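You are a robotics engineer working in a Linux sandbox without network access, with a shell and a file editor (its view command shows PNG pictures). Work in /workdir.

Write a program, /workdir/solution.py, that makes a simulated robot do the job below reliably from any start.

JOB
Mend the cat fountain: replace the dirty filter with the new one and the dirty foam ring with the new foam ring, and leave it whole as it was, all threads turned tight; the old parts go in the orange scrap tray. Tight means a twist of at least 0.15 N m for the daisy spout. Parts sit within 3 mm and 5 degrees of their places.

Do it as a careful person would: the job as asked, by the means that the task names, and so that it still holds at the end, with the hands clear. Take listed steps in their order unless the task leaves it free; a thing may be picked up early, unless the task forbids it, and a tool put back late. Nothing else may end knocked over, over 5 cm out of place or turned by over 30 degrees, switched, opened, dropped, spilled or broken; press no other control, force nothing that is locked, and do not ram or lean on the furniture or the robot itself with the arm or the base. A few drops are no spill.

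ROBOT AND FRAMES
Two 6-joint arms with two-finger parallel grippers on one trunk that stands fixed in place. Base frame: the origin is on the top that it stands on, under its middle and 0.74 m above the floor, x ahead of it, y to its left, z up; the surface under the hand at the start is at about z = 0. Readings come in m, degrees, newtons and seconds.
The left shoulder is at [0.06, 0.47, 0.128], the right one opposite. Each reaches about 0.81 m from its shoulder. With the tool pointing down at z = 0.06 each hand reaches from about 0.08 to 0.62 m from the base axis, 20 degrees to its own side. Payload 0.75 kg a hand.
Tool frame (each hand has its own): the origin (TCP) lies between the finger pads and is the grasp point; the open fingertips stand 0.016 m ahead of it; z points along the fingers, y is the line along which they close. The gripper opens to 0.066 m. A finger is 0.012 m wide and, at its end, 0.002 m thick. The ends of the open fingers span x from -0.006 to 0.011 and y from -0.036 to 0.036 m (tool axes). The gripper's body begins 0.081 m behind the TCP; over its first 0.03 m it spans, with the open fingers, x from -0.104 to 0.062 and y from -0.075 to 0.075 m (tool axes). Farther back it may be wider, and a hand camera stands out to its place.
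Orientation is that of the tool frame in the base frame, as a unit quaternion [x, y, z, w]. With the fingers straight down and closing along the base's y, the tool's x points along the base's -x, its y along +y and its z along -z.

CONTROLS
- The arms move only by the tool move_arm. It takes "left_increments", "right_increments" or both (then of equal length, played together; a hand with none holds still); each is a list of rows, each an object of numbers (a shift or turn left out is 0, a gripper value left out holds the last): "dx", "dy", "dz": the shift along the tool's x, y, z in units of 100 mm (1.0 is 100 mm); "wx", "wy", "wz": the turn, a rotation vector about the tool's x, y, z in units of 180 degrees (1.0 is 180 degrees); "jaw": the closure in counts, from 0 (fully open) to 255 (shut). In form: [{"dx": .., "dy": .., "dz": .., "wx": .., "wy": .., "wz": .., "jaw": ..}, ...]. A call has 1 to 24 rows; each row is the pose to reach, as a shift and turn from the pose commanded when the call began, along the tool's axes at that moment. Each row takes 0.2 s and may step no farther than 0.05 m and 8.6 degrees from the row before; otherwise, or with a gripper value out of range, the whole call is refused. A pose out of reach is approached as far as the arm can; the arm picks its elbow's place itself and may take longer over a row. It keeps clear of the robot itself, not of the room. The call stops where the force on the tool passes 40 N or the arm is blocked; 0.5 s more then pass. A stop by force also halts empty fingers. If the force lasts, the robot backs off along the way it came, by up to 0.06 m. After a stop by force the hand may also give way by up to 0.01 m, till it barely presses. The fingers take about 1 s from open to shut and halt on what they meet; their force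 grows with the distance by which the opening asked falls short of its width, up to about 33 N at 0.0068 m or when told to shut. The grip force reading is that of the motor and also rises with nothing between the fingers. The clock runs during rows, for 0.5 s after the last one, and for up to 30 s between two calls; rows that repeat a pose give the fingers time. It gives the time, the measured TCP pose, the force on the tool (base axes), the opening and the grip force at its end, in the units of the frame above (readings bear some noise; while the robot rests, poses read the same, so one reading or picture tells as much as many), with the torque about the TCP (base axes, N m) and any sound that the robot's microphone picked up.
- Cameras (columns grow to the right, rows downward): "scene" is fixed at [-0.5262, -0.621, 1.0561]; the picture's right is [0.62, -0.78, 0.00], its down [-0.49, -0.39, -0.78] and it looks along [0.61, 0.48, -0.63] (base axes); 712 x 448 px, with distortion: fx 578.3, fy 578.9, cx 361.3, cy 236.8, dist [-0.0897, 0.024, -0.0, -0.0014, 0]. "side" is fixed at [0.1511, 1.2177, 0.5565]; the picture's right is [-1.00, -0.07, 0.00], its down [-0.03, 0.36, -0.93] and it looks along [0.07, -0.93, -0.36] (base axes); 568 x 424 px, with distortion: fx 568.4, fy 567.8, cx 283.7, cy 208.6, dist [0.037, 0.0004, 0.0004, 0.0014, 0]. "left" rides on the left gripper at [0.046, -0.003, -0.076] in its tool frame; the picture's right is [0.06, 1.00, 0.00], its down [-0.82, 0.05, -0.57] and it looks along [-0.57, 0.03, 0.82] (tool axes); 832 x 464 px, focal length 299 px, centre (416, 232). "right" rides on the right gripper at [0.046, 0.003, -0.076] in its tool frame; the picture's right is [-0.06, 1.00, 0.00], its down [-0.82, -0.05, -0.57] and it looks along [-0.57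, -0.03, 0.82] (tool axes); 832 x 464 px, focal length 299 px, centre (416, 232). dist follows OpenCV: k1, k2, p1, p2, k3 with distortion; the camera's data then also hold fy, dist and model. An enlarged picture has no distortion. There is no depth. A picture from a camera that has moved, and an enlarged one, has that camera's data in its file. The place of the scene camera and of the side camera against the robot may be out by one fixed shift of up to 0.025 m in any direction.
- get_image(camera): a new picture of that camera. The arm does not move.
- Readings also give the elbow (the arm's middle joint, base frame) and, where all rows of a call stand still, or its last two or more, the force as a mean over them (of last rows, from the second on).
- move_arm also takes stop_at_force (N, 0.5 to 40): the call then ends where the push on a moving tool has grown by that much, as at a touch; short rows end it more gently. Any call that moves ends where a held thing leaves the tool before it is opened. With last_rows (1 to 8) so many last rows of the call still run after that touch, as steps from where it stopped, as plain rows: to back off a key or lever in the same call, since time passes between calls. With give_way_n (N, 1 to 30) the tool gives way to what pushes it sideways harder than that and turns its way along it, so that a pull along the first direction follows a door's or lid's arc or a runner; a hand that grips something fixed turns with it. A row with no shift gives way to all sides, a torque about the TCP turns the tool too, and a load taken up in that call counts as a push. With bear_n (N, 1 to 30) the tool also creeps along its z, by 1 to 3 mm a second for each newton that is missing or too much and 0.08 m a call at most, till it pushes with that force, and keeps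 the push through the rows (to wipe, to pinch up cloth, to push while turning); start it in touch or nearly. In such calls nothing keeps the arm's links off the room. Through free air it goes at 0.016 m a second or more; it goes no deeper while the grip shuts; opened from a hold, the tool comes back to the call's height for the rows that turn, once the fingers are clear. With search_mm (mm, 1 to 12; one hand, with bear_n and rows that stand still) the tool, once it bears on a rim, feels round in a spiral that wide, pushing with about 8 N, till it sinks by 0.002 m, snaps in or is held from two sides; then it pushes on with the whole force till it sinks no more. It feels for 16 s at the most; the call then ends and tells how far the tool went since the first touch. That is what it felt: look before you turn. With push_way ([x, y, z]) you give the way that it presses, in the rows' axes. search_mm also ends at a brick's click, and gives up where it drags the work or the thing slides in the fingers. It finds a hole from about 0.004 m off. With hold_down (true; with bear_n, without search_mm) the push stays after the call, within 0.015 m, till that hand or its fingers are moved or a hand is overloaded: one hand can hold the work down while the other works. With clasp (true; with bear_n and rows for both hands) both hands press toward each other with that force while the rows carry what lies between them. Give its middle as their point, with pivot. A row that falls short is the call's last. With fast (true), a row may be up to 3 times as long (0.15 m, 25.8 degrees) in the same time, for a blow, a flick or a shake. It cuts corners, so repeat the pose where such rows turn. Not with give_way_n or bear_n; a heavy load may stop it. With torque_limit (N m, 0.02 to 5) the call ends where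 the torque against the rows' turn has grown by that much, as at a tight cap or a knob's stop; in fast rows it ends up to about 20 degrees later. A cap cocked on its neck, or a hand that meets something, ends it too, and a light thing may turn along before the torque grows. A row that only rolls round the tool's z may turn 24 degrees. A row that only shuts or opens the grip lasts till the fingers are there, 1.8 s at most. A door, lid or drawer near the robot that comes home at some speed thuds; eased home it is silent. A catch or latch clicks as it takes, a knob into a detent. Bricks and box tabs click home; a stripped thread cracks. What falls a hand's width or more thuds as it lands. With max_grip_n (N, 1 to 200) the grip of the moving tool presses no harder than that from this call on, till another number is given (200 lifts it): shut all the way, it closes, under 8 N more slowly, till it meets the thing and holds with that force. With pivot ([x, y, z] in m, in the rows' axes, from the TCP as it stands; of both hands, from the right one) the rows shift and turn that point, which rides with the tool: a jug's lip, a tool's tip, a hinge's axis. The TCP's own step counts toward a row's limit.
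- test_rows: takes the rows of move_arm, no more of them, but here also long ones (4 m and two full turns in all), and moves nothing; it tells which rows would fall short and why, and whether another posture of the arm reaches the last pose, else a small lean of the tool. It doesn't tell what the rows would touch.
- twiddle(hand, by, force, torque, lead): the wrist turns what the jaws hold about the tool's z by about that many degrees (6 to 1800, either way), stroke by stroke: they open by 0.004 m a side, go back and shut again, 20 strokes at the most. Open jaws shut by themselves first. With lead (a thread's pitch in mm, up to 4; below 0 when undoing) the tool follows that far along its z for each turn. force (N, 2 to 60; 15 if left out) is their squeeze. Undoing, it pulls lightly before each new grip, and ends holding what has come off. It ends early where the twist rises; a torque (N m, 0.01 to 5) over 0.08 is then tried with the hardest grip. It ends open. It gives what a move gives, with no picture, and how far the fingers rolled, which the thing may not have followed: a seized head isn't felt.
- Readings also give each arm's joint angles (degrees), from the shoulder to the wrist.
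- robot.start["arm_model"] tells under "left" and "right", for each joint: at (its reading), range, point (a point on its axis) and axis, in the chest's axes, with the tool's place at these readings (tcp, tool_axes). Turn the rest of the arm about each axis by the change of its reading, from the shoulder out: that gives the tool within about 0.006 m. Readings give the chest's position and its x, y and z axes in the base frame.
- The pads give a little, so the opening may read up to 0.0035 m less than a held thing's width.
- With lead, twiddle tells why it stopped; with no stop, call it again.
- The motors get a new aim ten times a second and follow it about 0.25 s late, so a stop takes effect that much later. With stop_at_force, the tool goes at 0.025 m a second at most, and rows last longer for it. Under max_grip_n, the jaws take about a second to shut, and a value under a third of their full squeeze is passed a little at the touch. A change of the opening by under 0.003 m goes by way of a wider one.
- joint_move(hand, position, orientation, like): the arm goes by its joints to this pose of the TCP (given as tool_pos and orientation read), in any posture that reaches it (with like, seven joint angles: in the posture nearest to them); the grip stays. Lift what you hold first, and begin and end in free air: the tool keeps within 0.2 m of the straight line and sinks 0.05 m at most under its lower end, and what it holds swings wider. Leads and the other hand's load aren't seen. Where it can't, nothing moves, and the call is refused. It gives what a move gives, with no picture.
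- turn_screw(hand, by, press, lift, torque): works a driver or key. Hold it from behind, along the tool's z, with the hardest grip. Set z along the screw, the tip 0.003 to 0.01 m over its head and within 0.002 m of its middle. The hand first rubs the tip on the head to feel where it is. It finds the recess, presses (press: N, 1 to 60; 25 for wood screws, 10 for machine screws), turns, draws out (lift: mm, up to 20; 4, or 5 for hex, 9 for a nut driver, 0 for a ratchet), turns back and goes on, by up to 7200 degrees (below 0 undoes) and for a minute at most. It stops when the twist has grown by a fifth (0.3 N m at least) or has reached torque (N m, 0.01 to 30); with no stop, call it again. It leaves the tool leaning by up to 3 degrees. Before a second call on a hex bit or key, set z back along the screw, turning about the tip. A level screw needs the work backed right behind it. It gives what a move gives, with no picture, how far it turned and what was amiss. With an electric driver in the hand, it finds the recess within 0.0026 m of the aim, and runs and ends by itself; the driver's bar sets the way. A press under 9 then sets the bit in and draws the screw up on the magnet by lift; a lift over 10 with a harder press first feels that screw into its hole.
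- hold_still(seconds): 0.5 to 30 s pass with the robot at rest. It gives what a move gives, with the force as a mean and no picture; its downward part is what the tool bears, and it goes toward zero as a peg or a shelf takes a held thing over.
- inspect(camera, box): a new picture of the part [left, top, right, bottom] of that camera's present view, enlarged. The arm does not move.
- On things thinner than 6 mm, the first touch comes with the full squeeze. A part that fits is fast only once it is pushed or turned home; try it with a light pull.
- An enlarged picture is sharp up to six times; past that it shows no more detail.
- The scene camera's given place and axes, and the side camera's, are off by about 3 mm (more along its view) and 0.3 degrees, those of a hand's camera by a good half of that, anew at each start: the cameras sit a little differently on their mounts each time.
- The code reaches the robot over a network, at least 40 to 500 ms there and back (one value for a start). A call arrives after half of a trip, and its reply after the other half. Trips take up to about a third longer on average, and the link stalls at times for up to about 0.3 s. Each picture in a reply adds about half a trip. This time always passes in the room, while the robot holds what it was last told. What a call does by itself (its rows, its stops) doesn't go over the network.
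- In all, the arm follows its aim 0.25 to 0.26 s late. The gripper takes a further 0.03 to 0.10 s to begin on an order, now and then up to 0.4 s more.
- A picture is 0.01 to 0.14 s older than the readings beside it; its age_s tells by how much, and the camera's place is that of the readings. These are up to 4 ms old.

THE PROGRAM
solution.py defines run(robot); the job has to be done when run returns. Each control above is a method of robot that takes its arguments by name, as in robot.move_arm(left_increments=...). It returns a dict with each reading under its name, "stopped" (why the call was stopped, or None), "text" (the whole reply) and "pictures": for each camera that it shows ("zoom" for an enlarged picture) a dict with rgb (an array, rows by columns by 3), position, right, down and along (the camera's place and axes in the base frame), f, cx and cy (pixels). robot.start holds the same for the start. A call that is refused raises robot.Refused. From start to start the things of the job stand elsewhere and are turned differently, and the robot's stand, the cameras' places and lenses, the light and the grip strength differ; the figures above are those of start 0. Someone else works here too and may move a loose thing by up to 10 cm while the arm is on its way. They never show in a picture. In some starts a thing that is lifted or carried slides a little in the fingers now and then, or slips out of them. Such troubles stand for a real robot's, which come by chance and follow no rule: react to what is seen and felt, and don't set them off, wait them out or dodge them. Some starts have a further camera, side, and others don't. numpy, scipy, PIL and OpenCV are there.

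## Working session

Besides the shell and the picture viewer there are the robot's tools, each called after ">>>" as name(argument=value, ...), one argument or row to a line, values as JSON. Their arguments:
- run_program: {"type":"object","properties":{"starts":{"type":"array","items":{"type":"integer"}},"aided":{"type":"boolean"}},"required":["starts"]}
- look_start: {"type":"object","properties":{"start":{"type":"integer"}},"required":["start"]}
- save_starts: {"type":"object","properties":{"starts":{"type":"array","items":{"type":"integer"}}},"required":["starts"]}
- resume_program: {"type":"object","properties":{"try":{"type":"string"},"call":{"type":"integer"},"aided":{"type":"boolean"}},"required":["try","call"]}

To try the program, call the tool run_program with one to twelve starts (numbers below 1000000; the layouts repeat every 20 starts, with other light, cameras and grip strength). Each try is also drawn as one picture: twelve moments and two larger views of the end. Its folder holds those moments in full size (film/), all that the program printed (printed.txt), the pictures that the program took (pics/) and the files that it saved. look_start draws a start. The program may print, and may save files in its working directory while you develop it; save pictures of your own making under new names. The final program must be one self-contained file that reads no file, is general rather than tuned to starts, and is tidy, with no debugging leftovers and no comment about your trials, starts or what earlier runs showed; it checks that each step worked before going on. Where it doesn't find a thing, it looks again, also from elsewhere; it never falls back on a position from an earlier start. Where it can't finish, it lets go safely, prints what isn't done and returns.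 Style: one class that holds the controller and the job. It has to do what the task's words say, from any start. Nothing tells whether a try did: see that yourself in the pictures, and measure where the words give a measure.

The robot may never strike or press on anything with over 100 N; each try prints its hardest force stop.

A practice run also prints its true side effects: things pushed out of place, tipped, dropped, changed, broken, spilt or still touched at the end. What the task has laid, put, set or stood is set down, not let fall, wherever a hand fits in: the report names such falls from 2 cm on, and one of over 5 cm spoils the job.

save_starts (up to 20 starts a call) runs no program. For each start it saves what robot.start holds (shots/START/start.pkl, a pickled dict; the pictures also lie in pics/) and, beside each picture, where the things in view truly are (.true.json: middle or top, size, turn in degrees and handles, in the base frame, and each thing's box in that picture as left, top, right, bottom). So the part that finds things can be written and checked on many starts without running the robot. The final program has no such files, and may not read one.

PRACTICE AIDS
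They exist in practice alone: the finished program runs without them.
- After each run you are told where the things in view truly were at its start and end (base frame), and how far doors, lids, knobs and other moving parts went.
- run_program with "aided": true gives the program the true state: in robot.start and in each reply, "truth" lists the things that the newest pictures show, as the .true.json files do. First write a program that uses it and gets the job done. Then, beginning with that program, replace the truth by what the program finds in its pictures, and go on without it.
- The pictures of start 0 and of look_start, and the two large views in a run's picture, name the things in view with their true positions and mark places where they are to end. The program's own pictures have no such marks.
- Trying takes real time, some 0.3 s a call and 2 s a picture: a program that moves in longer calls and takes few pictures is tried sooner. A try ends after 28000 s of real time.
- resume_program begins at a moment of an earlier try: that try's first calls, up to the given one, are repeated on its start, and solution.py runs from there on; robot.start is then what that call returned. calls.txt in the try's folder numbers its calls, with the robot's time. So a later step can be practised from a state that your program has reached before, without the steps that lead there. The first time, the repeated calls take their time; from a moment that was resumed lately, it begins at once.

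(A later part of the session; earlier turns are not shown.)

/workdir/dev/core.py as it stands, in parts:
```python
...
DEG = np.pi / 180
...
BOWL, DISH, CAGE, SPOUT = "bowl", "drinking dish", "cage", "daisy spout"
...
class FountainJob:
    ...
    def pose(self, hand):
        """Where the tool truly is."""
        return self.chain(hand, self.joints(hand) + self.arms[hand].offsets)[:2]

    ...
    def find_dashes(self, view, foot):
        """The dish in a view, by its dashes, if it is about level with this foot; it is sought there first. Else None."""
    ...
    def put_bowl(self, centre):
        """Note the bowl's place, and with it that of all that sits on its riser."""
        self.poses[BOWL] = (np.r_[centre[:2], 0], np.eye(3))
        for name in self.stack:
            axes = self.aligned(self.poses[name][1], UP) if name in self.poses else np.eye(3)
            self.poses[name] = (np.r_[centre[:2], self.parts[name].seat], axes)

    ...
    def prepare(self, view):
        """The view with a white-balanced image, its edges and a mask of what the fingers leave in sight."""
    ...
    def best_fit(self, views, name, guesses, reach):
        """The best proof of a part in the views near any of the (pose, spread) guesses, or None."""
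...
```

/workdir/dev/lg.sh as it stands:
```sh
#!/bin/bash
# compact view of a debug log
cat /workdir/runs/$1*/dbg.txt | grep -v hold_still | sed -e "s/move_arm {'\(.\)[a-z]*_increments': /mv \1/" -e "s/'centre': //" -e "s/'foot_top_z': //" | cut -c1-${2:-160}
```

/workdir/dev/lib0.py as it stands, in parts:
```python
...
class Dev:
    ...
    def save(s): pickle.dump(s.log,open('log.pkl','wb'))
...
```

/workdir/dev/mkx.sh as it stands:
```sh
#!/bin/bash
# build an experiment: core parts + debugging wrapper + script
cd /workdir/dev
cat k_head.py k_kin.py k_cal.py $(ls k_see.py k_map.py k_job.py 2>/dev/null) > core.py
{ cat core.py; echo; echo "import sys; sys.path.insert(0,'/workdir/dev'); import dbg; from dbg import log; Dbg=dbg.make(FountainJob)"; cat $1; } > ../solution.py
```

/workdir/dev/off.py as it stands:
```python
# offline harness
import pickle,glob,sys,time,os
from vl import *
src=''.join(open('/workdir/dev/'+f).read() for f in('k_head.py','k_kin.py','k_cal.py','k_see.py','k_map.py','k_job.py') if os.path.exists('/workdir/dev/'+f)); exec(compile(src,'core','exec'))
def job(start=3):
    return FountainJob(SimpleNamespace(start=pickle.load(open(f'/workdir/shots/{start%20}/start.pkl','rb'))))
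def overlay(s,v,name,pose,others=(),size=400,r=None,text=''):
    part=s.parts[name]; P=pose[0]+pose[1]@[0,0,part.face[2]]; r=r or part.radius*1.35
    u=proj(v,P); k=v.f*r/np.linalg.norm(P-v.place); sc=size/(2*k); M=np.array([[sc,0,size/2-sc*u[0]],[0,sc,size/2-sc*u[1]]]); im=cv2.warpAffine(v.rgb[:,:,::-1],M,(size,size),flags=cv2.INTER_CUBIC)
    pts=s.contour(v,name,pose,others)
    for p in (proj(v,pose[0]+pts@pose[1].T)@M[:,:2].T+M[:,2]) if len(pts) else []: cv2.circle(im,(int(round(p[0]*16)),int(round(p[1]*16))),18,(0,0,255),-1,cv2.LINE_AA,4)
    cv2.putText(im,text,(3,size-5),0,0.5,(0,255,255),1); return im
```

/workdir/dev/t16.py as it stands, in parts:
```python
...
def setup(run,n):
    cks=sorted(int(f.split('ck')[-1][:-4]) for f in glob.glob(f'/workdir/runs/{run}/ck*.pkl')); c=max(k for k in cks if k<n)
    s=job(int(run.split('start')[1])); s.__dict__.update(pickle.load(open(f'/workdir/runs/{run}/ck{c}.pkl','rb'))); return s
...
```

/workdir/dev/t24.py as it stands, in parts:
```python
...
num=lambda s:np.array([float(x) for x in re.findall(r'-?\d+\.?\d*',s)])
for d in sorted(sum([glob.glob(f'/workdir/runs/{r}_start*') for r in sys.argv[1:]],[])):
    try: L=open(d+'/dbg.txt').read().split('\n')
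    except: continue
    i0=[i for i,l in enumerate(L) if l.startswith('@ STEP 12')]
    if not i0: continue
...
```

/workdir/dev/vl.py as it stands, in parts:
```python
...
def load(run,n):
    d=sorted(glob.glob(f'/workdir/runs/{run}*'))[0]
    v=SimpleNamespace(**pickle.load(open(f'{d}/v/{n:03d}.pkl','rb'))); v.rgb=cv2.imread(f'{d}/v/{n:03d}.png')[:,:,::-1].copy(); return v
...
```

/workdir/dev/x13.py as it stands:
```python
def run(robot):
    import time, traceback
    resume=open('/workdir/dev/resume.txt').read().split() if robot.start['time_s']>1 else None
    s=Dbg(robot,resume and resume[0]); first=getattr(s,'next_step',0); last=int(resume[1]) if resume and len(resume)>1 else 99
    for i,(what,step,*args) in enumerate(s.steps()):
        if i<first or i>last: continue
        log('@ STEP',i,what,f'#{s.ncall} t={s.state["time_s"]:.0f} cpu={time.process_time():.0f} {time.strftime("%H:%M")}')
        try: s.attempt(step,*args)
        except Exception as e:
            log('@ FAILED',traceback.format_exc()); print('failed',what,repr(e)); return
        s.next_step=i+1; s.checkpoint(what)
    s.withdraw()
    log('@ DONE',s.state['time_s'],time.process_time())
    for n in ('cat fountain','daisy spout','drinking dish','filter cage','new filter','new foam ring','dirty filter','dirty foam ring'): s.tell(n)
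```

```bash
cd /workdir/dev; for r in 213 202 248 257; do echo == $r; grep -E '^@ ' ../runs/036_start$r/dbg.txt | grep -v -E 'bias|still' | cut -c1-290 | head -24; done
```

```text
== 213
@  lower 0 0 shift [-2.4 -0.6] -> -2.1 p [-1.7 -0.  -2.1] bowl [0.083, 0.253, 0.047] 0 dish [0.082, 0.253] 0 spout [0.082, 0.253, 0.12] 0 F [2.6, -1.0, 1.3]
@  lower 0 1 shift [-2.3 -0.9] -> -1.8 p [-1.7 -0.8 -1.8] bowl [0.082, 0.255, 0.047] 0 dish [0.081, 0.255] 0 spout [0.082, 0.255, 0.12] 0 F [-0.4, 5.2, -5.3]
@  lower 1 0 shift [-0.6  2.4] -> 11.4 p [-0.2  3.  11.4] bowl [0.082, 0.255, 0.047] 0 dish [0.082, 0.255] 0 spout [0.083, 0.259, 0.134] 0 F [-1.0, -1.4, -3.2]
@ TEXT 4 stopped in row 4 (left hand): it sank and bears again, or is held from two sides; the commanded pose is now the measured one ['time_s: 444.9', "left joints allow a turn about the tool's z of: [340.0, -10.0]", 'the left tool went since the first touch: [-0.0025, -0.0012, -0.0154]',
@  searched p [-2.3  1.2 -4.1] bowl [0.08, 0.257, 0.047] 0 dish [0.08, 0.257] 0 spout [0.08, 0.257, 0.12] 0 F [2.4, -1.2, 2.4]
@  bear p [-2.   1.1 -4.1] bowl [0.08, 0.257, 0.047] 0 dish [0.08, 0.257] 0 spout [0.081, 0.257, 0.121] 0 F [-3.3, -0.5, -5.0]
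@  lower 1 1 shift [ 2.5 -0.3] -> 11.9 p [ 2.1 -0.8 11.9] bowl [0.08, 0.257, 0.047] 0 dish [0.08, 0.256] 0 spout [0.084, 0.257, 0.134] 1 F [-0.4, 5.0, -6.5]
@ TEXT 4 stopped in row 4 (left hand): it sank and bears again, or is held from two sides; the commanded pose is now the measured one ['time_s: 477.9', "left joints allow a turn about the tool's z of: [330.0, -10.0]", 'the left tool went since the first touch: [-0.0033, 0.0043, -0.0172]', 
@  searched p [-0.9  1.6 -5.9] bowl [0.081, 0.258, 0.047] 0 dish [0.081, 0.259] 0 spout [0.081, 0.258, 0.12] 0 F [-0.9, -1.5, 1.2]
@  bear p [-0.8  1.6 -5.8] bowl [0.081, 0.258, 0.047] 0 dish [0.081, 0.259] 0 spout [0.081, 0.258, 0.12] 0 F [-4.3, 4.3, -6.7]
@ TROUBLE in set_down #354 Trouble('the left hand met something (stopped in row 5 (left hand): the force on the tool passed its limit at 40 N (the readings are from after the stop); the commanded pose is now the measured one)')
@ FAILED Traceback (most recent call last):
@ RETRY
@ TROUBLE in set_down #359 Trouble('the left hand met something (stopped in row 6 (left hand): the force on the tool passed its limit at 40 N (the readings are from after the stop); the commanded pose is now the measured one)')
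== 202
@  lower 0 0 shift [2.1 1.4] -> 11.7 p [ 1.1  1.  11.7] bowl [0.256, -0.134, 0.047] 0 dish [0.256, -0.134] 0 spout [0.255, -0.132, 0.134] 1 F [-1.9, -1.9, -5.2]
@ TEXT 2 stopped in row 4 (right hand): it sank and bears again, or is held from two sides; the commanded pose is now the measured one ['time_s: 353.4', "right joints allow a turn about the tool's z of: [340.0, 0.0]", 'the right tool went since the first touch: [0.0002, -0.0068, -0.0117]',
@  searched p [ 2.6 -4.9 -0.1] bowl [0.257, -0.134, 0.047] 0 dish [0.257, -0.135] 0 spout [0.257, -0.136, 0.122] 5 F [-0.9, -0.8, -0.9]
@  bear p [ 2.4 -4.8  0. ] bowl [0.257, -0.134, 0.047] 0 dish [0.257, -0.135] 0 spout [0.257, -0.136, 0.122] 5 F [1.3, 1.2, -3.9]
@  lower 0 1 shift [ 2.4 -0.6] -> 10.7 p [ 2.8 -0.6 10.7] bowl [0.257, -0.134, 0.047] 0 dish [0.256, -0.134] 0 spout [0.258, -0.132, 0.133] 3 F [1.2, 2.1, -0.2]
@ TEXT 2 None ['time_s: 382.4', "right joints allow a turn about the tool's z of: [340.0, 0.0]", 'the right tool went since the first touch: [0.0048, -0.0084, 0.0003]']
@  searched p [ 8.2 -8.6 11.1] bowl [0.257, -0.134, 0.047] 0 dish [0.257, -0.134] 0 spout [0.263, -0.14, 0.134] 2 F [9.8, 11.2, 7.9]
@  bear p [ 6.5 -8.9 11.2] bowl [0.257, -0.134, 0.047] 0 dish [0.257, -0.134] 0 spout [0.261, -0.14, 0.134] 2 F [8.1, 10.1, 4.1]
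@  lower 1 0 shift [-2.   1.5] -> 11.6 p [-1.7  1.5 11.6] bowl [0.257, -0.134, 0.047] 0 dish [0.257, -0.134] 0 spout [0.254, -0.132, 0.134] 1 F [0.7, 0.6, -1.5]
@ TEXT 4 stopped in row 4 (right hand): it sank and bears again, or is held from two sides; the commanded pose is now the measured one ['time_s: 483.8', "right joints allow a turn about the tool's z of: [340.0, -10.0]", 'the right tool went since the first touch: [0.0039, 0.0044, -0.0123]'
@  searched p [ 2.3  6.5 -0.7] bowl [0.256, -0.134, 0.047] 0 dish [0.256, -0.133] 0 spout [0.257, -0.129, 0.123] 9 F [-0.3, 0.5, 0.2]
@  bear p [ 4.3  5.8 -0. ] bowl [0.256, -0.134, 0.047] 0 dish [0.257, -0.133] 0 spout [0.259, -0.13, 0.123] 9 F [-6.2, -7.9, -6.5]
@  lower 1 1 shift [-0.6 -2.4] -> 9.9 p [ 0.4 -1.1  9.9] bowl [0.256, -0.134, 0.047] 0 dish [0.257, -0.134] 0 spout [0.254, -0.137, 0.134] 11 F [1.2, 2.2, -0.9]
@ TEXT 4 None ['time_s: 526.2', "right joints allow a turn about the tool's z of: [340.0, 0.0]", 'the right tool went since the first touch: [-0.0003, -0.0027, -0.0022]']
@  searched p [ 0.5 -3.3  7.5] bowl [0.256, -0.134, 0.047] 0 dish [0.256, -0.134] 0 spout [0.253, -0.139, 0.134] 9 F [-2.3, 0.6, 5.5]
@  bear p [-0.6 -5.   7.6] bowl [0.256, -0.134, 0.047] 0 dish [0.256, -0.134] 0 spout [0.253, -0.14, 0.134] 7 F [-2.6, -3.4, 1.2]
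@  lower 2 0 shift [ 1.1 -2.2] -> 11.2 p [ 1.4 -1.5 11.2] bowl [0.256, -0.134, 0.047] 0 dish [0.256, -0.134] 0 spout [0.255, -0.136, 0.133] 3 F [-1.2, -0.8, -5.0]
@ TEXT 6 None ['time_s: 629.9', "right joints allow a turn about the tool's z of: [340.0, 0.0]", 'the right tool went since the first touch: [0.0051, -0.0025, -0.002]']
@  searched p [ 7.1 -2.5 -3.8] bowl [0.261, -0.137, 0.047] 0 dish [0.26, -0.137] 0 spout [0.261, -0.137, 0.12] 0 F [-5.9, 2.2, 11.3]
@  bear p [ 7.3 -2.3 -4. ] bowl [0.261, -0.137, 0.047] 0 dish [0.26, -0.136] 0 spout [0.261, -0.137, 0.12] 0 F [-1.4, 5.6, 6.7]
@  lower 2 1 shift [ 1.3 -2.1] -> 11.4 p [ 1.5 -2.3 11.4] bowl [0.261, -0.136, 0.047] 0 dish [0.261, -0.137] 0 spout [0.261, -0.14, 0.133] 2 F [-3.6, -5.0, -5.1]
@ TEXT 6 stopped in row 4 (right hand): it sank and bears again, or is held from two sides; the commanded pose is now the measured one ['time_s: 661.1', "right joints allow a turn about the tool's z of: [340.0, 0.0]", 'the right tool went since the first touch: [-0.0019, -0.0005, -0.014]',
@  searched p [ 0.9 -1.5 -2.3] bowl [0.261, -0.138, 0.047] 0 dish [0.26, -0.138] 0 spout [0.261, -0.138, 0.12] 0 F [-2.7, -3.5, -3.7]
@  bear p [-1.8 -0.1  1.8] bowl [0.26, -0.138, 0.047] 0 dish [0.259, -0.137] 2 spout [0.258, -0.136, 0.126] 1 F [5.2, 1.1, -4.1]
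== 248
@  lower 0 0 shift [ 2.3 -1. ] -> -1.7 p [ 0.4 -1.1 -1.7] bowl [0.182, 0.095, 0.047] 0 dish [0.182, 0.095] 0 spout [0.182, 0.095, 0.12] 0 F [-1.8, 1.7, -4.5]
@  lower 0 1 shift [ 0.2 -2.5] -> -1.6 p [ 0.2 -2.6 -1.6] bowl [0.182, 0.095, 0.047] 0 dish [0.182, 0.095] 0 spout [0.182, 0.095, 0.121] 0 F [-0.7, 3.5, -7.1]
@  lower 1 0 shift [-1.4 -2. ] -> -2.5 p [-0.6 -2.4 -2.5] bowl [0.181, 0.095, 0.047] 0 dish [0.181, 0.095] 0 spout [0.181, 0.095, 0.12] 0 F [1.7, -4.1, -1.5]
@  lower 1 1 shift [ 0.  -2.5] -> -2.0 p [-0.3 -1.9 -2. ] bowl [0.18, 0.096, 0.047] 0 dish [0.18, 0.095] 1 spout [0.18, 0.096, 0.12] 0 F [2.1, -7.2, 2.8]
@  lower 2 0 shift [-2.4 -0.7] -> 14.8 p [-2.1 -1.  14.8] bowl [0.18, 0.097, 0.047] 0 dish [0.179, 0.097] 2 spout [0.176, 0.1, 0.137] 0 F [-1.6, 4.2, -4.1]
@ TEXT 6 stopped in row 4 (left hand): it sank and bears again, or is held from two sides; the commanded pose is now the measured one ['time_s: 683.6', "left joints allow a turn about the tool's z of: [340.0, -10.0]", 'the left tool went since the first touch: [0.004, -0.0041, -0.0155]', '
@  searched p [ 2.3 -6.  -0.5] bowl [0.18, 0.097, 0.047] 0 dish [0.18, 0.096] 2 spout [0.181, 0.095, 0.122] 4 F [0.9, -5.5, 3.8]
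@  bear p [ 2.3 -5.8 -0.6] bowl [0.18, 0.097, 0.047] 0 dish [0.18, 0.097] 3 spout [0.181, 0.095, 0.122] 4 F [-0.4, -3.8, -1.9]
@  lower 2 1 shift [-2.4 -0.7] -> 15.5 p [-3.1 -1.8 15.5] bowl [0.18, 0.097, 0.047] 0 dish [0.177, 0.097] 3 spout [0.175, 0.1, 0.138] 3 F [0.8, -3.7, 1.5]
@ TEXT 6 stopped in row 4 (left hand): it sank and bears again, or is held from two sides; the commanded pose is now the measured one ['time_s: 722.7', "left joints allow a turn about the tool's z of: [340.0, -10.0]", 'the left tool went since the first touch: [0.0084, -0.0065, -0.0161]', 
@  searched p [ 5.4 -9.7 -0.5] bowl [0.18, 0.097, 0.047] 0 dish [0.181, 0.096] 4 spout [0.183, 0.093, 0.123] 8 F [-0.3, -2.5, 1.8]
@  bear p [ 4.8 -8.1 -0.3] bowl [0.18, 0.097, 0.047] 0 dish [0.181, 0.097] 4 spout [0.182, 0.094, 0.124] 8 F [-2.7, 5.8, -6.0]
== 257
@  lower 0 0 shift [-2.2 -1.2] -> 15.9 p [-1.6 -2.5 15.9] bowl [0.29, 0.153, 0.047] 0 dish [0.29, 0.153] 3 spout [0.288, 0.152, 0.138] 2 F [-2.7, 3.4, -4.3]
@ TEXT 2 stopped in row 4 (left hand): it sank and bears again, or is held from two sides; the commanded pose is now the measured one ['time_s: 410.9', "left joints allow a turn about the tool's z of: [340.0, -10.0]", 'the left tool went since the first touch: [0.0045, -0.0018, -0.012]', '
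@  searched p [ 3.6 -5.9  4.6] bowl [0.29, 0.153, 0.047] 0 dish [0.287, 0.157] 5 spout [0.291, 0.152, 0.128] 14 F [0.8, 0.2, 2.5]
@  bear p [ 3.5 -6.2  4.9] bowl [0.29, 0.153, 0.047] 0 dish [0.287, 0.156] 5 spout [0.291, 0.151, 0.128] 14 F [6.4, -6.3, 0.5]
@  lower 0 1 shift [-2.   1.5] -> 21.9 p [-1.5  1.4 21.9] bowl [0.29, 0.153, 0.047] 0 dish [0.286, 0.156] 7 spout [0.288, 0.157, 0.145] 4 F [-2.2, 1.8, -4.5]
@ TEXT 2 None ['time_s: 446.7', "left joints allow a turn about the tool's z of: [330.0, -10.0]", 'the left tool went since the first touch: [0.005, 0.008, -0.0002]']
@  searched p [ 4.6  8.3 21.5] bowl [0.289, 0.153, 0.047] 0 dish [0.287, 0.157] 7 spout [0.294, 0.163, 0.145] 1 F [-2.6, 1.9, 8.7]
@  bear p [ 4.7  8.1 21.3] bowl [0.289, 0.153, 0.047] 0 dish [0.287, 0.157] 7 spout [0.294, 0.162, 0.144] 2 F [1.2, 0.3, 7.0]
@  lower 1 0 shift [-0.8  2.4] -> 20.1 p [-0.6  1.7 20.1] bowl [0.289, 0.153, 0.047] 0 dish [0.287, 0.157] 7 spout [0.29, 0.155, 0.142] 4 F [-1.8, 3.5, -5.7]
@ TEXT 4 stopped in row 4 (left hand): it sank and bears again, or is held from two sides; the commanded pose is now the measured one ['time_s: 566.2', "left joints allow a turn about the tool's z of: [340.0, -10.0]", 'the left tool went since the first touch: [-0.0026, -0.0001, -0.0191]',
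@  searched p [-1.9 -0.1  1. ] bowl [0.289, 0.153, 0.047] 0 dish [0.287, 0.157] 7 spout [0.288, 0.155, 0.124] 3 F [5.1, -5.9, 8.6]
@  bear p [-2.  -0.4  2.2] bowl [0.289, 0.153, 0.047] 0 dish [0.287, 0.157] 7 spout [0.288, 0.155, 0.126] 3 F [3.9, -3.1, -9.6]
@  lower 1 1 shift [-1.7  1.8] -> 2.1 p [-1.6  0.7  2.1] bowl [0.289, 0.153, 0.047] 0 dish [0.287, 0.157] 7 spout [0.288, 0.156, 0.124] 2 F [0.5, -1.0, -0.4]
@  lower 2 0 shift [ 1.4 -2.1] -> 20.6 p [ 1.1 -2.3 20.6] bowl [0.289, 0.153, 0.047] 0 dish [0.287, 0.157] 7 spout [0.291, 0.152, 0.143] 1 F [0.4, 1.5, -4.4]
@ TEXT 6 None ['time_s: 719.4', "left joints allow a turn about the tool's z of: [340.0, 0.0]", 'the left tool went since the first touch: [-0.0029, 0.0036, -0.0033]']
@  searched p [-1.5 -0.2 17.1] bowl [0.289, 0.153, 0.047] 0 dish [0.286, 0.157] 7 spout [0.289, 0.154, 0.142] 2 F [2.3, -3.6, 11.5]
@  bear p [-1.5  0.3 17.3] bowl [0.289, 0.153, 0.047] 0 dish [0.286, 0.157] 7 spout [0.289, 0.154, 0.142] 2 F [1.6, -0.3, 3.9]
@  lower 2 1 shift [ 2.3 -0.9] -> 20.9 p [ 1.8 -2.3 20.9] bowl [0.289, 0.153, 0.047] 0 dish [0.286, 0.157] 7 spout [0.291, 0.151, 0.143] 1 F [1.5, -3.5, 1.3]
@ TEXT 6 None ['time_s: 757.9', "left joints allow a turn about the tool's z of: [340.0, -10.0]", 'the left tool went since the first touch: [-0.0021, 0.0055, -0.0042]']
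@  searched p [ 0.1  2.8 16.5] bowl [0.289, 0.153, 0.047] 0 dish [0.286, 0.157] 7 spout [0.29, 0.155, 0.142] 7 F [-7.6, 4.8, 1.9]
@  bear p [ 1.9  3.7 17.2] bowl [0.289, 0.153, 0.047] 0 dish [0.287, 0.157] 7 spout [0.292, 0.156, 0.143] 7 F [-7.4, 6.1, -5.3]
```

```bash
cd /workdir/dev; cat t16.py | head -40; ./lg.sh 035_start248 150 | awk '/> unscrew/{g=1} /> set_down/{if(g)exit} g' | cut -c1-130 | head -60
```

```text
from off import *
import copy
def setup(run,n):
    cks=sorted(int(f.split('ck')[-1][:-4]) for f in glob.glob(f'/workdir/runs/{run}/ck*.pkl')); c=max(k for k in cks if k<n)
    s=job(int(run.split('start')[1])); s.__dict__.update(pickle.load(open(f'/workdir/runs/{run}/ck{c}.pkl','rb'))); return s
if __name__=='__main__':
    s=setup('030_start122',567); v=s.prepare(load('030_start122',567))
    s.poses[CAGE]=(np.array([259.7,-132.2,111.6])/1e3,np.eye(3))
    ims=[]
    for p in ([260,-132.6,0],[263.9,-134,0]):
        pose=(np.array(p)/1e3,np.eye(3)); im=v.rgb[:,:,::-1].copy(); pts=s.contour(v,BOWL,pose,s.solids(BOWL))
        for q in proj(v,pose[0]+pts): cv2.circle(im,(int(q[0]*16),int(q[1]*16)),24,(0,0,255),-1,cv2.LINE_AA,4)
        f=s.fit_part([v],BOWL,pose,[.004,.004,.0005,.2*DEG],s.solids(BOWL)); print(f.pose[0],f.support,f.count); ims.append(im)
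    cv2.imwrite('/workdir/my/f.png',np.hstack(ims))
> unscrew left t=166
#92 t=167 mv l1} p [183.3  92.6 134.8] tilt [-0. -0.] yaw -72 F [1.3, -5.7, 0.1] Mz 0.0 gap 65.7 0.1 
#93 t=170 mv l8} p [183.1  92.8 134.9] tilt [-0.2  0. ] yaw -222 F [1.5, -3.9, -0.7] Mz 0.03 gap 65.7 0.2 
#94 t=171 mv l1} p [183.1  92.8 135. ] tilt [-0.1 -0.1] yaw -241 F [-1.2, 1.8, -2.6] Mz 0.01 gap 65.7 0.1 
#96 look left
  dashes (7, [183.5, 91.9, 64.1], '0.3')
#97 t=176 mv l8} p [183.   92.4 133.4] tilt [-0.1  0.4] yaw -242 F [-0.3, 1.0, -3.6] Mz 0.02 gap 65.7 0.3 
#98 t=178 mv l8} p [184.6  90.7 136.3] tilt [-0.  -0.1] yaw -242 F [0.5, -5.6, -1.1] Mz -0.01 gap 65.7 0.0 
#99 t=181 mv l8} p [182.7  92.  136.1] tilt [ 0. -0.] yaw -242 F [1.4, -6.3, -0.4] Mz -0.04 gap 65.7 0.0 
#100 t=183 mv l8} p [183.1  93.6 136.8] tilt [ 0. -0.] yaw -242 F [-2.2, 7.2, -5.5] Mz -0.02 gap 65.7 0.0 
#101 t=185 mv l2, 'max_grip_n': 33} p [183.5  93.7 137. ] tilt [ 0. -0.] yaw -242 F [-2.2, 5.1, 0.2] Mz -0.02 gap 54.2 29.6 
#102 t=186 mv l1} p [183.5  93.7 137. ] tilt [ 0. -0.] yaw -242 F [-1.8, 6.1, 4.0] Mz 0.02 gap 54.2 29.7 
#103 t=188 mv l5} p [182.5  93.  137.2] tilt [ 0.1 -0. ] yaw -223 F [-3.5, -0.2, 7.2] Mz -0.09 gap 54.2 29.8 
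#104 t=189 mv l1} p [182.5  93.  137.2] tilt [ 0.1 -0. ] yaw -223 F [-2.9, 5.5, -1.7] Mz -0.06 gap 54.2 29.6 
#105 t=194 mv l21} p [186.9  93.7 138.4] tilt [ 0.4 -0.1] yaw -55 F [3.4, 1.4, -2.8] Mz -0.05 gap 54.2 29.9 
#106 t=199 mv l18} p [181.3  94.  139.6] tilt [-0.2  0.2] yaw 88 F [-2.1, 0.7, 0.6] Mz -0.09 gap 54.2 30.1 
#107 t=200 mv l2, 'max_grip_n': 200} p [181.9  93.  139.7] tilt [-0.1 -0.2] yaw 88 F [-0.4, -0.9, 0.0] Mz -0.05 gap 65.8 0.1 
#108 t=201 mv l1} p [182.   92.9 139.9] tilt [-0.1 -0.2] yaw 88 F [-0.1, 1.1, -1.9] Mz -0.05 gap 65.8 0.0 
#109 t=204 mv l8} p [181.9  92.2 140.2] tilt [-0.1 -0.3] yaw -66 F [-1.2, 1.7, -3.0] Mz -0.01 gap 65.8 0.1 
#110 t=206 mv l8} p [182.   92.3 140.5] tilt [-0.2 -0.3] yaw -222 F [-0.7, 2.2, -3.3] Mz 0.02 gap 65.8 0.1 
#111 t=207 mv l1} p [182.1  92.3 140.7] tilt [-0.1 -0.3] yaw -241 F [-0.4, -2.0, -0.3] Mz 0.02 gap 65.8 0.1 
#113 look left
  dashes (6, [179.3, 91.6, 64.3], '0.2')
#114 t=212 mv l8} p [179.5  91.1 136.6] tilt [-0.1  0.2] yaw -242 F [0.8, -6.4, -0.8] Mz 0.02 gap 65.8 0.1 
#115 t=214 mv l8} p [179.6  91.9 138.4] tilt [ 0. -0.] yaw -242 F [3.3, -8.3, 0.5] Mz 0.0 gap 65.8 0.1 
#116 t=216 mv l2, 'max_grip_n': 33} p [180.   92.4 138.5] tilt [0.1 0.1] yaw -242 F [4.2, -8.6, 2.1] Mz 0.01 gap 54.2 29.8 
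#117 t=217 mv l1} p [180.   92.4 138.5] tilt [ 0. -0.] yaw -242 F [3.8, -8.9, 1.4] Mz -0.02 gap 54.2 29.7 
#118 t=222 mv l21} p [181.   92.4 140. ] tilt [ 0.1 -0.1] yaw -78 F [1.9, -1.9, 0.1] Mz -0.06 gap 54.2 30.0 
#119 t=228 mv l21} p [179.1  93.1 141.4] tilt [-0.1  0.2] yaw 87 F [-3.0, 4.7, -8.8] Mz -0.08 gap 54.2 29.7 
#120 t=229 mv l2, 'max_grip_n': 200} p [179.3  92.7 141.9] tilt [0.  0.2] yaw 87 F [-2.1, 3.2, -4.5] Mz -0.02 gap 66.2 0.0 
#121 t=230 mv l1} p [179.2  92.9 142.2] tilt [0.  0.2] yaw 87 F [1.8, -4.2, -0.1] Mz -0.02 gap 66.2 0.2 
#122 t=232 mv l8} p [179.   93.1 142.7] tilt [0.  0.2] yaw -67 F [0.3, -1.8, -0.3] Mz 0.01 gap 66.2 0.0 
#123 t=235 mv l8} p [179.3  92.5 143. ] tilt [-0.   0.1] yaw -223 F [1.7, -7.6, 0.7] Mz 0.05 gap 66.2 0.0 
#124 t=236 mv l1} p [179.4  92.5 143.1] tilt [0.1 0.1] yaw -242 F [-0.9, 2.2, -4.0] Mz 0.04 gap 66.2 0.1 
#126 look left
  dashes (5, [177.4, 92.5, 64.3], '0.2')
#127 t=241 mv l8} p [177.2  92.9 141.9] tilt [-0.1 -0.1] yaw -242 F [1.8, -2.5, -1.7] Mz 0.0 gap 66.2 0.1 
#128 t=242 mv l2, 'max_grip_n': 33} p [177.9  93.3 142. ] tilt [-0.1  0. ] yaw -242 F [-1.3, 3.5, -4.0] Mz -0.02 gap 54.2 29.9 
#129 t=243 mv l1} p [177.9  93.3 142. ] tilt [-0.1  0. ] yaw -242 F [-0.9, 4.5, -3.8] Mz -0.03 gap 54.2 29.8 
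#130 t=248 mv l21} p [178.7  92.1 143.4] tilt [ 0.3 -0.2] yaw -78 F [0.9, 0.6, -2.2] Mz -0.06 gap 54.2 30.6 
#131 t=253 mv l21} p [175.9  93.2 144.6] tilt [-0.1  0.1] yaw 86 F [-1.8, -0.7, -5.5] Mz -0.06 gap 54.2 29.8 
#132 t=255 mv l2, 'max_grip_n': 200} p [176.3  93.2 144.8] tilt [-0.2  0.1] yaw 87 F [-0.6, -0.4, -2.9] Mz 0.0 gap 65.8 0.0 
#133 t=256 mv l1} p [176.4  93.1 145.1] tilt [-0.2  0.1] yaw 87 F [2.1, -3.1, -1.7] Mz -0.06 gap 65.8 0.0 
#134 t=258 mv l8} p [176.   93.1 145.6] tilt [-0.2  0. ] yaw -68 F [-0.4, 1.0, -3.5] Mz 0.04 gap 65.8 0.1 
#135 t=260 mv l8} p [176.   93.2 146.3] tilt [-0.2  0. ] yaw -223 F [0.4, 0.9, -1.0] Mz 0.04 gap 65.8 0.1 
#136 t=262 mv l1} p [176.1  93.  146.4] tilt [-0.2  0.1] yaw -242 F [0.3, -0.8, -2.3] Mz 0.04 gap 65.8 0.1 
#138 look left
  dashes (7, [173.7, 92.1, 64.3], '0.3')
#139 t=266 mv l8} p [173.6  91.1 143.6] tilt [0.1 0.1] yaw -243 F [2.5, -6.5, 0.6] Mz 0.04 gap 65.8 0.1 
#140 t=269 mv l8} p [174.5  92.9 144.9] tilt [0.1 0.1] yaw -243 F [1.9, -4.2, -1.2] Mz 0.0 gap 65.8 0.0 
#141 t=271 mv l8} p [172.9  92.5 144.8] tilt [-0.1  0. ] yaw -243 F [0.9, -1.5, -2.1] Mz 0.03 gap 65.8 0.1 
#142 t=273 mv l2, 'max_grip_n': 33} p [174.2  92.9 145.1] tilt [0.1 0.1] yaw -243 F [-0.1, 6.2, -5.0] Mz 0.02 gap 54.1 30.0 
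#143 t=274 mv l1} p [174.2  92.9 145.1] tilt [0.1 0.1] yaw -243 F [-1.7, 2.0, -2.5] Mz 0.0 gap 54.1 30.1 
#144 t=279 mv l21} p [175.2  92.5 146.4] tilt [ 0.1 -0.2] yaw -79 F [1.6, -0.7, -0.5] Mz 0.0 gap 54.1 29.9 
#145 t=284 mv l21} p [175.2  93.7 147.8] tilt [0.  0.3] yaw 86 F [-0.8, 2.1, -2.6] Mz -0.04 gap 54.1 30.5 
#146 t=285 mv l1} p [174.9  93.6 151.9] tilt [0.  0.1] yaw 86 F [-1.1, -0.7, -8.4] Mz 0.02 gap 54.1 30.7 
#147 t=286 mv l1} p [175.7  94.  153.2] tilt [0.1 0.2] yaw 86 F [-3.2, 6.5, -3.4] Mz 0.06 gap 54.1 29.7 
#148 t=287 mv l1} p [175.8  93.7 156.7] tilt [0.  0.3] yaw 86 F [-1.1, 6.4, -6.5] Mz -0.04 gap 54.1 29.8 
  glide True [0.6 0.1 0.9]
#150 look left
```

```bash
cd /workdir/dev; cat off.py; ./mkx.sh x13.py; cat > t25.py <<'E'
from t16 import *
import re,sys
for d in sorted(sum([glob.glob(f'/workdir/runs/{r}_start*') for r in sys.argv[1:]],[])):
    run=d.split('/')[-1]; L=open(d+'/dbg.txt').read().split('\n')
    i0=[i for i,l in enumerate(L) if l.startswith('> unscrew')][0]; i1=[i for i,l in enumerate(L) if l.startswith('> set_down') and i>i0][0]
    ns=[int(l.split()[0][1:]) for l in L[i0:i1] if ' look ' in l][:4]
    i2=[i for i,l in enumerate(L) if l.startswith('@ STEP 12')]
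    if not i2: continue
    res=[l.split()[1] for l in L[i2[0]:] if 'LOWER' in l]
    s=setup(run,ns[0]); out=[]
    for k,n in enumerate(ns):
        v=s.prepare(load(run,n)); f=s.find_dashes(v,s.poses[DISH][0])
        if not f: continue
        s.put_bowl(f.middle); z=.082+.00275*k
        g=s.best_fit([v],SPOUT,[((np.r_[f.middle,z+dz],np.eye(3)),[.002,.002,.002,.3*DEG]) for dz in (0,-.003,.003)],.008)
        if g: out.append((v.tool.T@(g.pose[0]-np.r_[f.middle,z]))*1e3)
    print(run,v.hand,*[o.round(1) for o in out],'mean',np.mean(out,0).round(1),[r for r in res if abs(float(r))>0.0][:7])
E
python t25.py 033 035
```

```text
# offline harness
import pickle,glob,sys,time,os
from vl import *
src=''.join(open('/workdir/dev/'+f).read() for f in('k_head.py','k_kin.py','k_cal.py','k_see.py','k_map.py','k_job.py') if os.path.exists('/workdir/dev/'+f)); exec(compile(src,'core','exec'))
def job(start=3):
    return FountainJob(SimpleNamespace(start=pickle.load(open(f'/workdir/shots/{start%20}/start.pkl','rb'))))
def overlay(s,v,name,pose,others=(),size=400,r=None,text=''):
    part=s.parts[name]; P=pose[0]+pose[1]@[0,0,part.face[2]]; r=r or part.radius*1.35
    u=proj(v,P); k=v.f*r/np.linalg.norm(P-v.place); sc=size/(2*k); M=np.array([[sc,0,size/2-sc*u[0]],[0,sc,size/2-sc*u[1]]]); im=cv2.warpAffine(v.rgb[:,:,::-1],M,(size,size),flags=cv2.INTER_CUBIC)
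    pts=s.contour(v,name,pose,others)
    for p in (proj(v,pose[0]+pts@pose[1].T)@M[:,:2].T+M[:,2]) if len(pts) else []: cv2.circle(im,(int(round(p[0]*16)),int(round(p[1]*16))),18,(0,0,255),-1,cv2.LINE_AA,4)
    cv2.putText(im,text,(3,size-5),0,0.5,(0,255,255),1); return im
033_start202 right [-0.2 -0.1  0.3] [-0.3 -0.   0.4] [-0.1 -0.   0.3] [-0.3  0.   0.4] mean [-0.2 -0.   0.4] ['11.2', '11.3', '-0.3', '11.6', '-1.6']
033_start209 left [-0.  -0.2  0.1] [ 0.3 -0.2  0.2] [ 0.5 -0.2  0.2] [ 0.1 -0.1  0.1] mean [ 0.2 -0.2  0.1] ['-1.4']
033_start214 left [0.1 0.4 0.1] [0.1 0.5 0.1] [0.1 0.5 0.2] [0.1 0.7 0.2] mean [0.1 0.5 0.1] ['-1.2']
033_start215 left [-0.1  0.1  0.3] [-0.   0.2  0.3] [-0.   0.3  0.2] [0.  0.3 0.2] mean [-0.   0.3  0.2] ['-1.2']
033_start217 left [-0.   0.1  0.2] [0.  0.1 0.2] [0.1 0.2 0.2] [-0.   0.1  0.1] mean [0.  0.1 0.2] ['11.3', '12.1', '-0.6', '-1.5']
033_start228 left [ 0.1 -0.2  0.1] [ 0.  -0.1  0.3] [ 0.1 -0.1  0.3] [ 0.  -0.3  0.2] mean [ 0.  -0.2  0.2] ['-1.5']
033_start237 left [0.1 0.  0.2] [0.1 0.  0.3] [0.1 0.  0.2] [ 0.1 -0.   0.3] mean [0.1 0.  0.2] ['-1.4']
033_start257 left [ 0.1 -0.   0.3] [0.1 0.  0.1] [ 0.1 -0.1  0.3] [ 0.2 -0.   0.4] mean [ 0.1 -0.   0.3] ['-1.7']
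035_start200 left [ 0.1 -0.   0.1] [ 0.1 -0.4  0.2] [ 0.2 -0.1  0.2] [ 0.  -0.1  0.3] mean [ 0.1 -0.2  0.2] ['-1.2']
035_start201 left [ 0.1 -0.4  0.3] [ 0.1 -0.2  0.2] [ 0.1 -0.2  0.3] [ 0.1 -0.1  0.1] mean [ 0.1 -0.2  0.2] ['-1.2']
035_start205 left [ 0.1 -0.2  0.3] [ 0.1 -0.4  0.2] [ 0.1 -0.3  0.2] [ 0.2 -0.3  0.2] mean [ 0.1 -0.3  0.2] ['-1.0']
035_start212 left [ 0.2 -0.1  0.2] [ 0.2 -0.1  0.3] [0.2 0.  0.4] [ 0.2 -0.   0.3] mean [ 0.2 -0.   0.3] ['11.5', '11.0', '0.4', '11.4', '10.9', '0.5', '-1.6']
035_start213 left [ 0.  -0.1  0.4] [-0.7 -0.   1.7] [-0.7  0.   1.9] [-0.  -0.1  0.6] mean [-0.4 -0.   1.1] ['10.8', '11.0', '-0.7', '10.9', '-2.5']
035_start219 right [-0.2 -0.2  0.2] [-0.2 -0.   0.2] [-0.2 -0.   0.2] [-0.2 -0.2  0.2] mean [-0.2 -0.1  0.2] ['11.6', '-1.7']
035_start228 left [ 0.1 -0.1  0.1] [ 0.1 -0.2  0.2] [ 0.  -0.2  0.2] [ 0.1 -0.2  0.1] mean [ 0.1 -0.2  0.2] ['-2.2']
035_start233 left [-0.1  0.1  0.6] [-0.2  0.1  0.7] [-0.1 -0.   0.4] [-0.1 -0.1  0.5] mean [-0.1  0.   0.5] ['-2.0']
035_start237 left [0.1 0.1 0.2] [0.1 0.1 0.2] [0.2 0.2 0.1] [0.1 0.1 0.3] mean [0.1 0.1 0.2] ['-1.8']
035_start248 left [-0.  -0.1  0.2] [ 0.  -0.4  0.1] [-0.  -0.2  0.2] [ 0.1 -0.2  0.2] mean [ 0.  -0.2  0.2] ['11.4', '11.2', '-0.7', '11.6', '10.7', '-0.7', '-1.5']
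035_start257 left [ 0.  -0.   0.3] [ 0.1 -0.1  0.1] [ 0.1 -0.1  0.3] [0.  0.  0.5] mean [ 0.1 -0.   0.3] ['11.0', '10.3', '-0.1', '10.9', '10.3', '0.7', '-1.8']
```

```bash
cd /workdir/dev; cat > t26.py <<'E'
import glob,re,sys,numpy as np
from scipy.spatial.transform import Rotation as R
num=lambda s:np.array([float(x) for x in re.findall(r'-?\d+\.?\d*',s)])
rows=[]
for d in sorted(sum([glob.glob(f'/workdir/runs/{r}_start*') for r in sys.argv[1:]],[])):
    try: L=open(d+'/dbg.txt').read().split('\n')
    except: continue
    i0=[i for i,l in enumerate(L) if l.startswith('@ STEP 12') or (l.startswith('> approach') and 'spout' in l and '036' in d)]
    if not i0: continue
    on=False; seen=None; pre=None
    for l in L[i0[0]:]:
        if l.startswith('  ~ see True daisy'): seen=num(l.split('spout')[1].split('lean')[0])
        if "'max_grip_n': 33" in l and seen is not None:
            p=num(l.split(' p ')[1].split('tilt')[0]); yaw=np.radians(num(l.split('yaw')[1])[0]); r=(seen-p)[:2]
            pre=np.array([r@-np.array([np.cos(yaw),np.sin(yaw)]),r@np.array([-np.sin(yaw),np.cos(yaw)])]); seen=None; k=0
        if l.startswith('  ~ held'): tt=l.split('true tilt')[1].split()[0]
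        if l.startswith('  in_hand'): ih=num(l)[:3]; on=False
        if l.startswith('  ~ see True bowl'): bowl=num(l.split('bowl')[1].split('lean')[0]); on=True; path=[]
        if on and ' move_arm' in l and pre is not None:
            p=num(l.split(' p ')[1].split('tilt')[0]); t=np.radians(num(l.split('tilt')[1].split('yaw')[0])); yaw=np.radians(num(l.split('yaw')[1])[0])
            x=-np.array([np.cos(yaw),np.sin(yaw)]); y=np.array([-np.sin(yaw),np.cos(yaw)])
            foot=p[:2]+ih[0]*x+ih[1]*y+t*ih[2]-bowl[:2]; path.append((p[2]-ih[2],foot@x,foot@y))
        if l.startswith('  LOWER') and on and pre is not None:
            path=np.array(path); i=np.argmax(path[:,0]<105.2); hit=num(l)[0]<4; on=False; k+=1
            if k==1: print(d.split('/')[-1],'HIT ' if hit else 'miss','tilt',tt,'shift',(ih[:2]-pre).round(1),'post',ih[:2],'foot',path[i-1].round(1),path[i].round(1)); rows.append([hit,*(ih[:2]-pre),*ih[:2],*path[i,1:]])
np.save('sp.npy',rows)
E
python t26.py 028 029 030 033 035 036
```

```text
030_start120 HIT  tilt 0 shift [-0.2  0.8] post [-0.1  0.6] foot [1.08e+02 4.00e-01 1.00e-01] [104.7   0.5  -0.8]
030_start122 HIT  tilt 1 shift [0.7 0.4] post [1.  0.4] foot [106.3  -0.5  -0.5] [103.8  -0.5  -0.2]
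030_start129 miss tilt 2 shift [0.2 2.2] post [0.1 1.4] foot [105.4  -0.2  -0.4] [103.5   0.2  -0.5]
030_start129 miss tilt 1 shift [0.4 1.8] post [0.4 1.4] foot [ 1.056e+02 -1.000e-01 -7.000e-01] [103.5  -0.4  -0.6]
030_start129 miss tilt 1 shift [0.4 1.4] post [0.5 1.3] foot [ 1.052e+02 -5.000e-01 -1.000e-01] [ 1.034e+02 -1.000e+00 -1.000e-01]
030_start133 HIT  tilt 1 shift [-0.8  0. ] post [-1.2  0.3] foot [1.062e+02 1.000e-01 3.000e-01] [ 1.029e+02 -1.000e-01  2.000e-01]
030_start134 HIT  tilt 1 shift [-0.   0.3] post [ 0.9 -0.3] foot [ 1.055e+02  1.000e-01 -5.000e-01] [102.9   0.2   1. ]
030_start135 HIT  tilt 0 shift [0.1 0.6] post [0.8 0.5] foot [106.3   1.    1. ] [103.    0.2  -0.2]
030_start148 miss tilt 0 shift [ 0.5 -1.5] post [ 0.9 -1.4] foot [105.7  -0.8   0.5] [103.8  -0.7   0.5]
030_start155 miss tilt 1 shift [ 0.5 -1.1] post [ 1.2 -1.2] foot [105.7   0.5  -0.3] [104.    0.6   1.2]
033_start202 miss tilt 1 shift [2.1 1.7] post [2.3 0.7] foot [ 1.052e+02 -1.000e-01  1.000e-01] [ 1.034e+02 -3.000e-01  1.000e-01]
033_start202 miss tilt 1 shift [ 2.2 -0.1] post [2.7 0.4] foot [ 1.076e+02 -6.000e-01  1.000e-01] [103.7  -1.2   0.5]
033_start209 HIT  tilt 2 shift [-1.1  1.6] post [-1.5  0.6] foot [ 1.061e+02  1.000e-01 -3.000e-01] [ 1.034e+02  2.000e-01 -1.000e-01]
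033_start214 HIT  tilt 0 shift [-1.   0.2] post [-0.7  0.1] foot [109.4  -1.8   0.5] [104.5  -0.7   0.2]
033_start215 HIT  tilt 1 shift [-0.9  0.3] post [-1.1 -0.7] foot [107.   -0.3   0.2] [104.9  -0.3   0.2]
033_start217 miss tilt 0 shift [ 1.  -1.8] post [2.1 0.5] foot [107.8   1.2   1.1] [103.6  -0.7  -2.5]
033_start217 HIT  tilt 0 shift [0.8 0.7] post [1.9 0.7] foot [ 1.076e+02  0.000e+00 -1.000e-01] [103.9   0.9  -0.6]
033_start228 HIT  tilt 0 shift [-1.3 -1.3] post [ 0.2 -0.1] foot [106.3   1.1   0. ] [103.7   0.2  -0.2]
033_start237 HIT  tilt 1 shift [1.4 0.2] post [1.2 0.2] foot [105.8   0.    0.8] [103.7   1.1  -0.9]
033_start257 HIT  tilt 0 shift [0.8 2.3] post [1.7 0.9] foot [106.8  -0.4   0.7] [103.9  -0.6   0.2]
035_start200 HIT  tilt 1 shift [-0.1  0.9] post [-0.   0.6] foot [105.5  -0.9  -0.2] [ 1.029e+02 -1.000e-01 -2.000e-01]
035_start201 HIT  tilt 0 shift [-0.4  1.3] post [-0.6  0.4] foot [105.4   0.2   0.6] [103.8   0.4   0.2]
035_start205 HIT  tilt 0 shift [ 2.1 -0.3] post [2.3 0.6] foot [ 1.074e+02 -1.000e-01 -2.000e-01] [104.6   0.2   0.6]
035_start212 miss tilt 0 shift [1.2 0.5] post [1.9 0. ] foot [ 1.077e+02 -5.000e-01 -1.000e-01] [104.6  -0.7   0. ]
035_start212 miss tilt 1 shift [ 0.8 -0.7] post [ 2. -0.] foot [105.6  -1.7  -0.2] [104.3  -1.3  -0.3]
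035_start212 HIT  tilt 0 shift [0.6 0.5] post [0.8 0.1] foot [106.7  -0.   -0. ] [103.5   0.3   0.3]
035_start213 miss tilt 0 shift [1.3 1. ] post [1.5 1. ] foot [1.063e+02 1.000e-01 4.000e-01] [103.5   0.5  -1.8]
035_start213 miss tilt 0 shift [0.6 0.7] post [2.1 1. ] foot [106.   -2.    0.7] [104.3  -1.6  -0.3]
035_start219 miss tilt 1 shift [ 0.4 -0.4] post [ 2.2 -0.3] foot [105.9   0.3   0. ] [104.5  -0.8  -1.3]
035_start228 HIT  tilt 1 shift [-0.9 -1. ] post [-0.1 -0.2] foot [107.2  -1.2   0.4] [104.6  -1.3   0.2]
035_start233 HIT  tilt 0 shift [ 1.2 -0.2] post [1.5 0.1] foot [ 1.059e+02 -1.000e-01  1.000e+00] [ 1.044e+02 -1.000e-01  6.000e-01]
035_start237 HIT  tilt 0 shift [1.5 0.1] post [1.8 0.4] foot [ 1.065e+02  1.200e+00 -1.000e-01] [104.8  -0.4   0.9]
035_start248 miss tilt 2 shift [2.7 1.3] post [2.8 0.8] foot [105.3   0.8   0.9] [ 1.039e+02 -1.000e-01 -3.000e-01]
035_start248 miss tilt 0 shift [2.2 1. ] post [2.6 0.6] foot [106.5  -0.9  -0.4] [103.9  -1.   -0.4]
035_start248 HIT  tilt 1 shift [2. 1.] post [2.1 0.8] foot [108.4  -0.8  -1.1] [ 1.041e+02 -5.000e-01  1.000e-01]
035_start257 miss tilt 0 shift [0.5 1.3] post [1.3 0.9] foot [107.4  -0.4   0.8] [104.8  -0.9   0.4]
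035_start257 miss tilt 1 shift [0.6 0. ] post [0.7 0.7] foot [105.5  -0.4   0.8] [104.5  -0.7  -0.2]
035_start257 HIT  tilt 0 shift [0.4 1.6] post [0.6 0.8] foot [107.4  -0.9   0.3] [1.045e+02 1.000e-01 0.000e+00]
036_start202 miss tilt 1 shift [1.1 0.9] post [1.3 0.7] foot [105.7   1.5   0.3] [104.8   1.8   0.3]
036_start202 miss tilt 0 shift [1.1 0.7] post [2.4 0.7] foot [106.6  -1.1  -3.3] [105.2  -1.3  -2.6]
036_start202 miss tilt 1 shift [1.6 2.1] post [1.5 0.7] foot [106.4  -1.2   2.8] [103.8  -1.6   2.7]
036_start213 HIT  tilt 0 shift [1.4 1.6] post [2.5 1. ] foot [106.3   0.4   2.3] [1.033e+02 1.000e-01 1.500e+00]
036_start213 miss tilt 0 shift [0.7 1.3] post [1. 1.] foot [106.4  -2.5   1. ] [104.8  -1.9   1.1]
036_start248 HIT  tilt 1 shift [2.7 1.2] post [3.4 0.6] foot [106.3   0.6  -1.8] [104.4   0.7  -2. ]
036_start248 HIT  tilt 2 shift [2.3 0.3] post [3.9 0.7] foot [108.    2.3   1. ] [104.6   3.2   1.3]
036_start248 miss tilt 1 shift [2.2 0.5] post [2.9 0.7] foot [106.9   1.4   1.9] [113.3   0.2   3.5]
036_start257 miss tilt 0 shift [0.9 0.1] post [1.  0.5] foot [107.9   2.2   2.2] [115.6   0.9   3.7]
036_start257 miss tilt 1 shift [0.7 1.2] post [0.2 0.7] foot [112.1  -1.3  -0.2] [112.   -3.7   1.1]
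036_start257 miss tilt 0 shift [0.9 0.8] post [0.1 0.7] foot [ 1.126e+02  3.000e+00 -1.000e-01] [114.4   2.9   2.6]
```

```bash
cd /workdir/dev; cat > t27.py <<'E'
import numpy as np
from scipy.optimize import minimize
D=np.load('sp.npy')[:-4]; hit=D[:,0]; sh=D[:,1:3]; po=D[:,3:5]; ft=D[:,5:7]
def nll(x,show=False):
    r=np.linalg.norm(ft-x[0]*po-x[1]*sh,axis=1); p=1/(1+np.exp((r-x[2])/0.3)); p=np.clip(p,.02,.98)
    if show: print(np.sort(r[hit>0]).round(1)); print(np.sort(r[hit==0]).round(1))
    return -(hit*np.log(p)+(1-hit)*np.log(1-p)).sum()
for a in (0,.25,.5,.75,1,1.25):
    print(a,[ '%.1f'%min(nll([a,b,t]) for t in np.arange(.8,3.5,.1)) for b in (-.25,0,.25,.5,.75,1)])
nll([.75,0,1.6],True); nll([1,0,1.6],True); nll([0,1,1.6],True)
E
python t27.py
```

```text
0 ['40.6', '32.5', '24.7', '22.3', '22.7', '26.3']
0.25 ['32.2', '24.2', '20.0', '19.8', '22.9', '26.6']
0.5 ['24.2', '19.2', '19.1', '21.4', '24.0', '27.5']
0.75 ['20.1', '20.1', '21.1', '22.9', '25.6', '28.8']
1 ['22.0', '21.9', '23.0', '25.1', '27.8', '30.7']
1.25 ['23.5', '24.0', '25.6', '27.8', '30.8', '35.9']
[0.1 0.3 0.4 0.6 0.7 0.7 0.8 0.9 0.9 0.9 1.1 1.2 1.3 1.3 1.3 1.4 1.4 1.4
 1.6 1.9 1.9 2.  2.2 3. ]
[0.8 1.5 1.6 1.7 1.7 1.9 2.  2.1 2.1 2.2 2.4 2.6 2.7 2.7 2.8 3.1 3.2 3.3
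 3.5 3.6 4.4]
[0.1 0.1 0.6 0.8 0.9 0.9 0.9 1.  1.1 1.1 1.2 1.3 1.5 1.5 1.6 1.6 1.7 1.8
 2.2 2.3 2.5 2.5 2.7 3.7]
[0.6 1.7 1.9 2.  2.1 2.2 2.5 2.5 2.6 2.6 2.9 3.  3.1 3.2 3.3 3.7 3.8 3.9
 3.9 4.1 4.9]
[0.3 0.4 0.6 0.7 0.7 0.8 1.1 1.2 1.3 1.3 1.3 1.4 1.4 1.4 1.5 1.6 1.7 1.9
 2.  2.1 2.1 2.6 2.7 3.8]
[0.9 1.4 1.5 1.6 1.8 2.  2.  2.1 2.4 2.4 2.4 2.5 2.6 2.7 2.8 2.9 3.2 3.2
 3.4 3.5 4.1]
```

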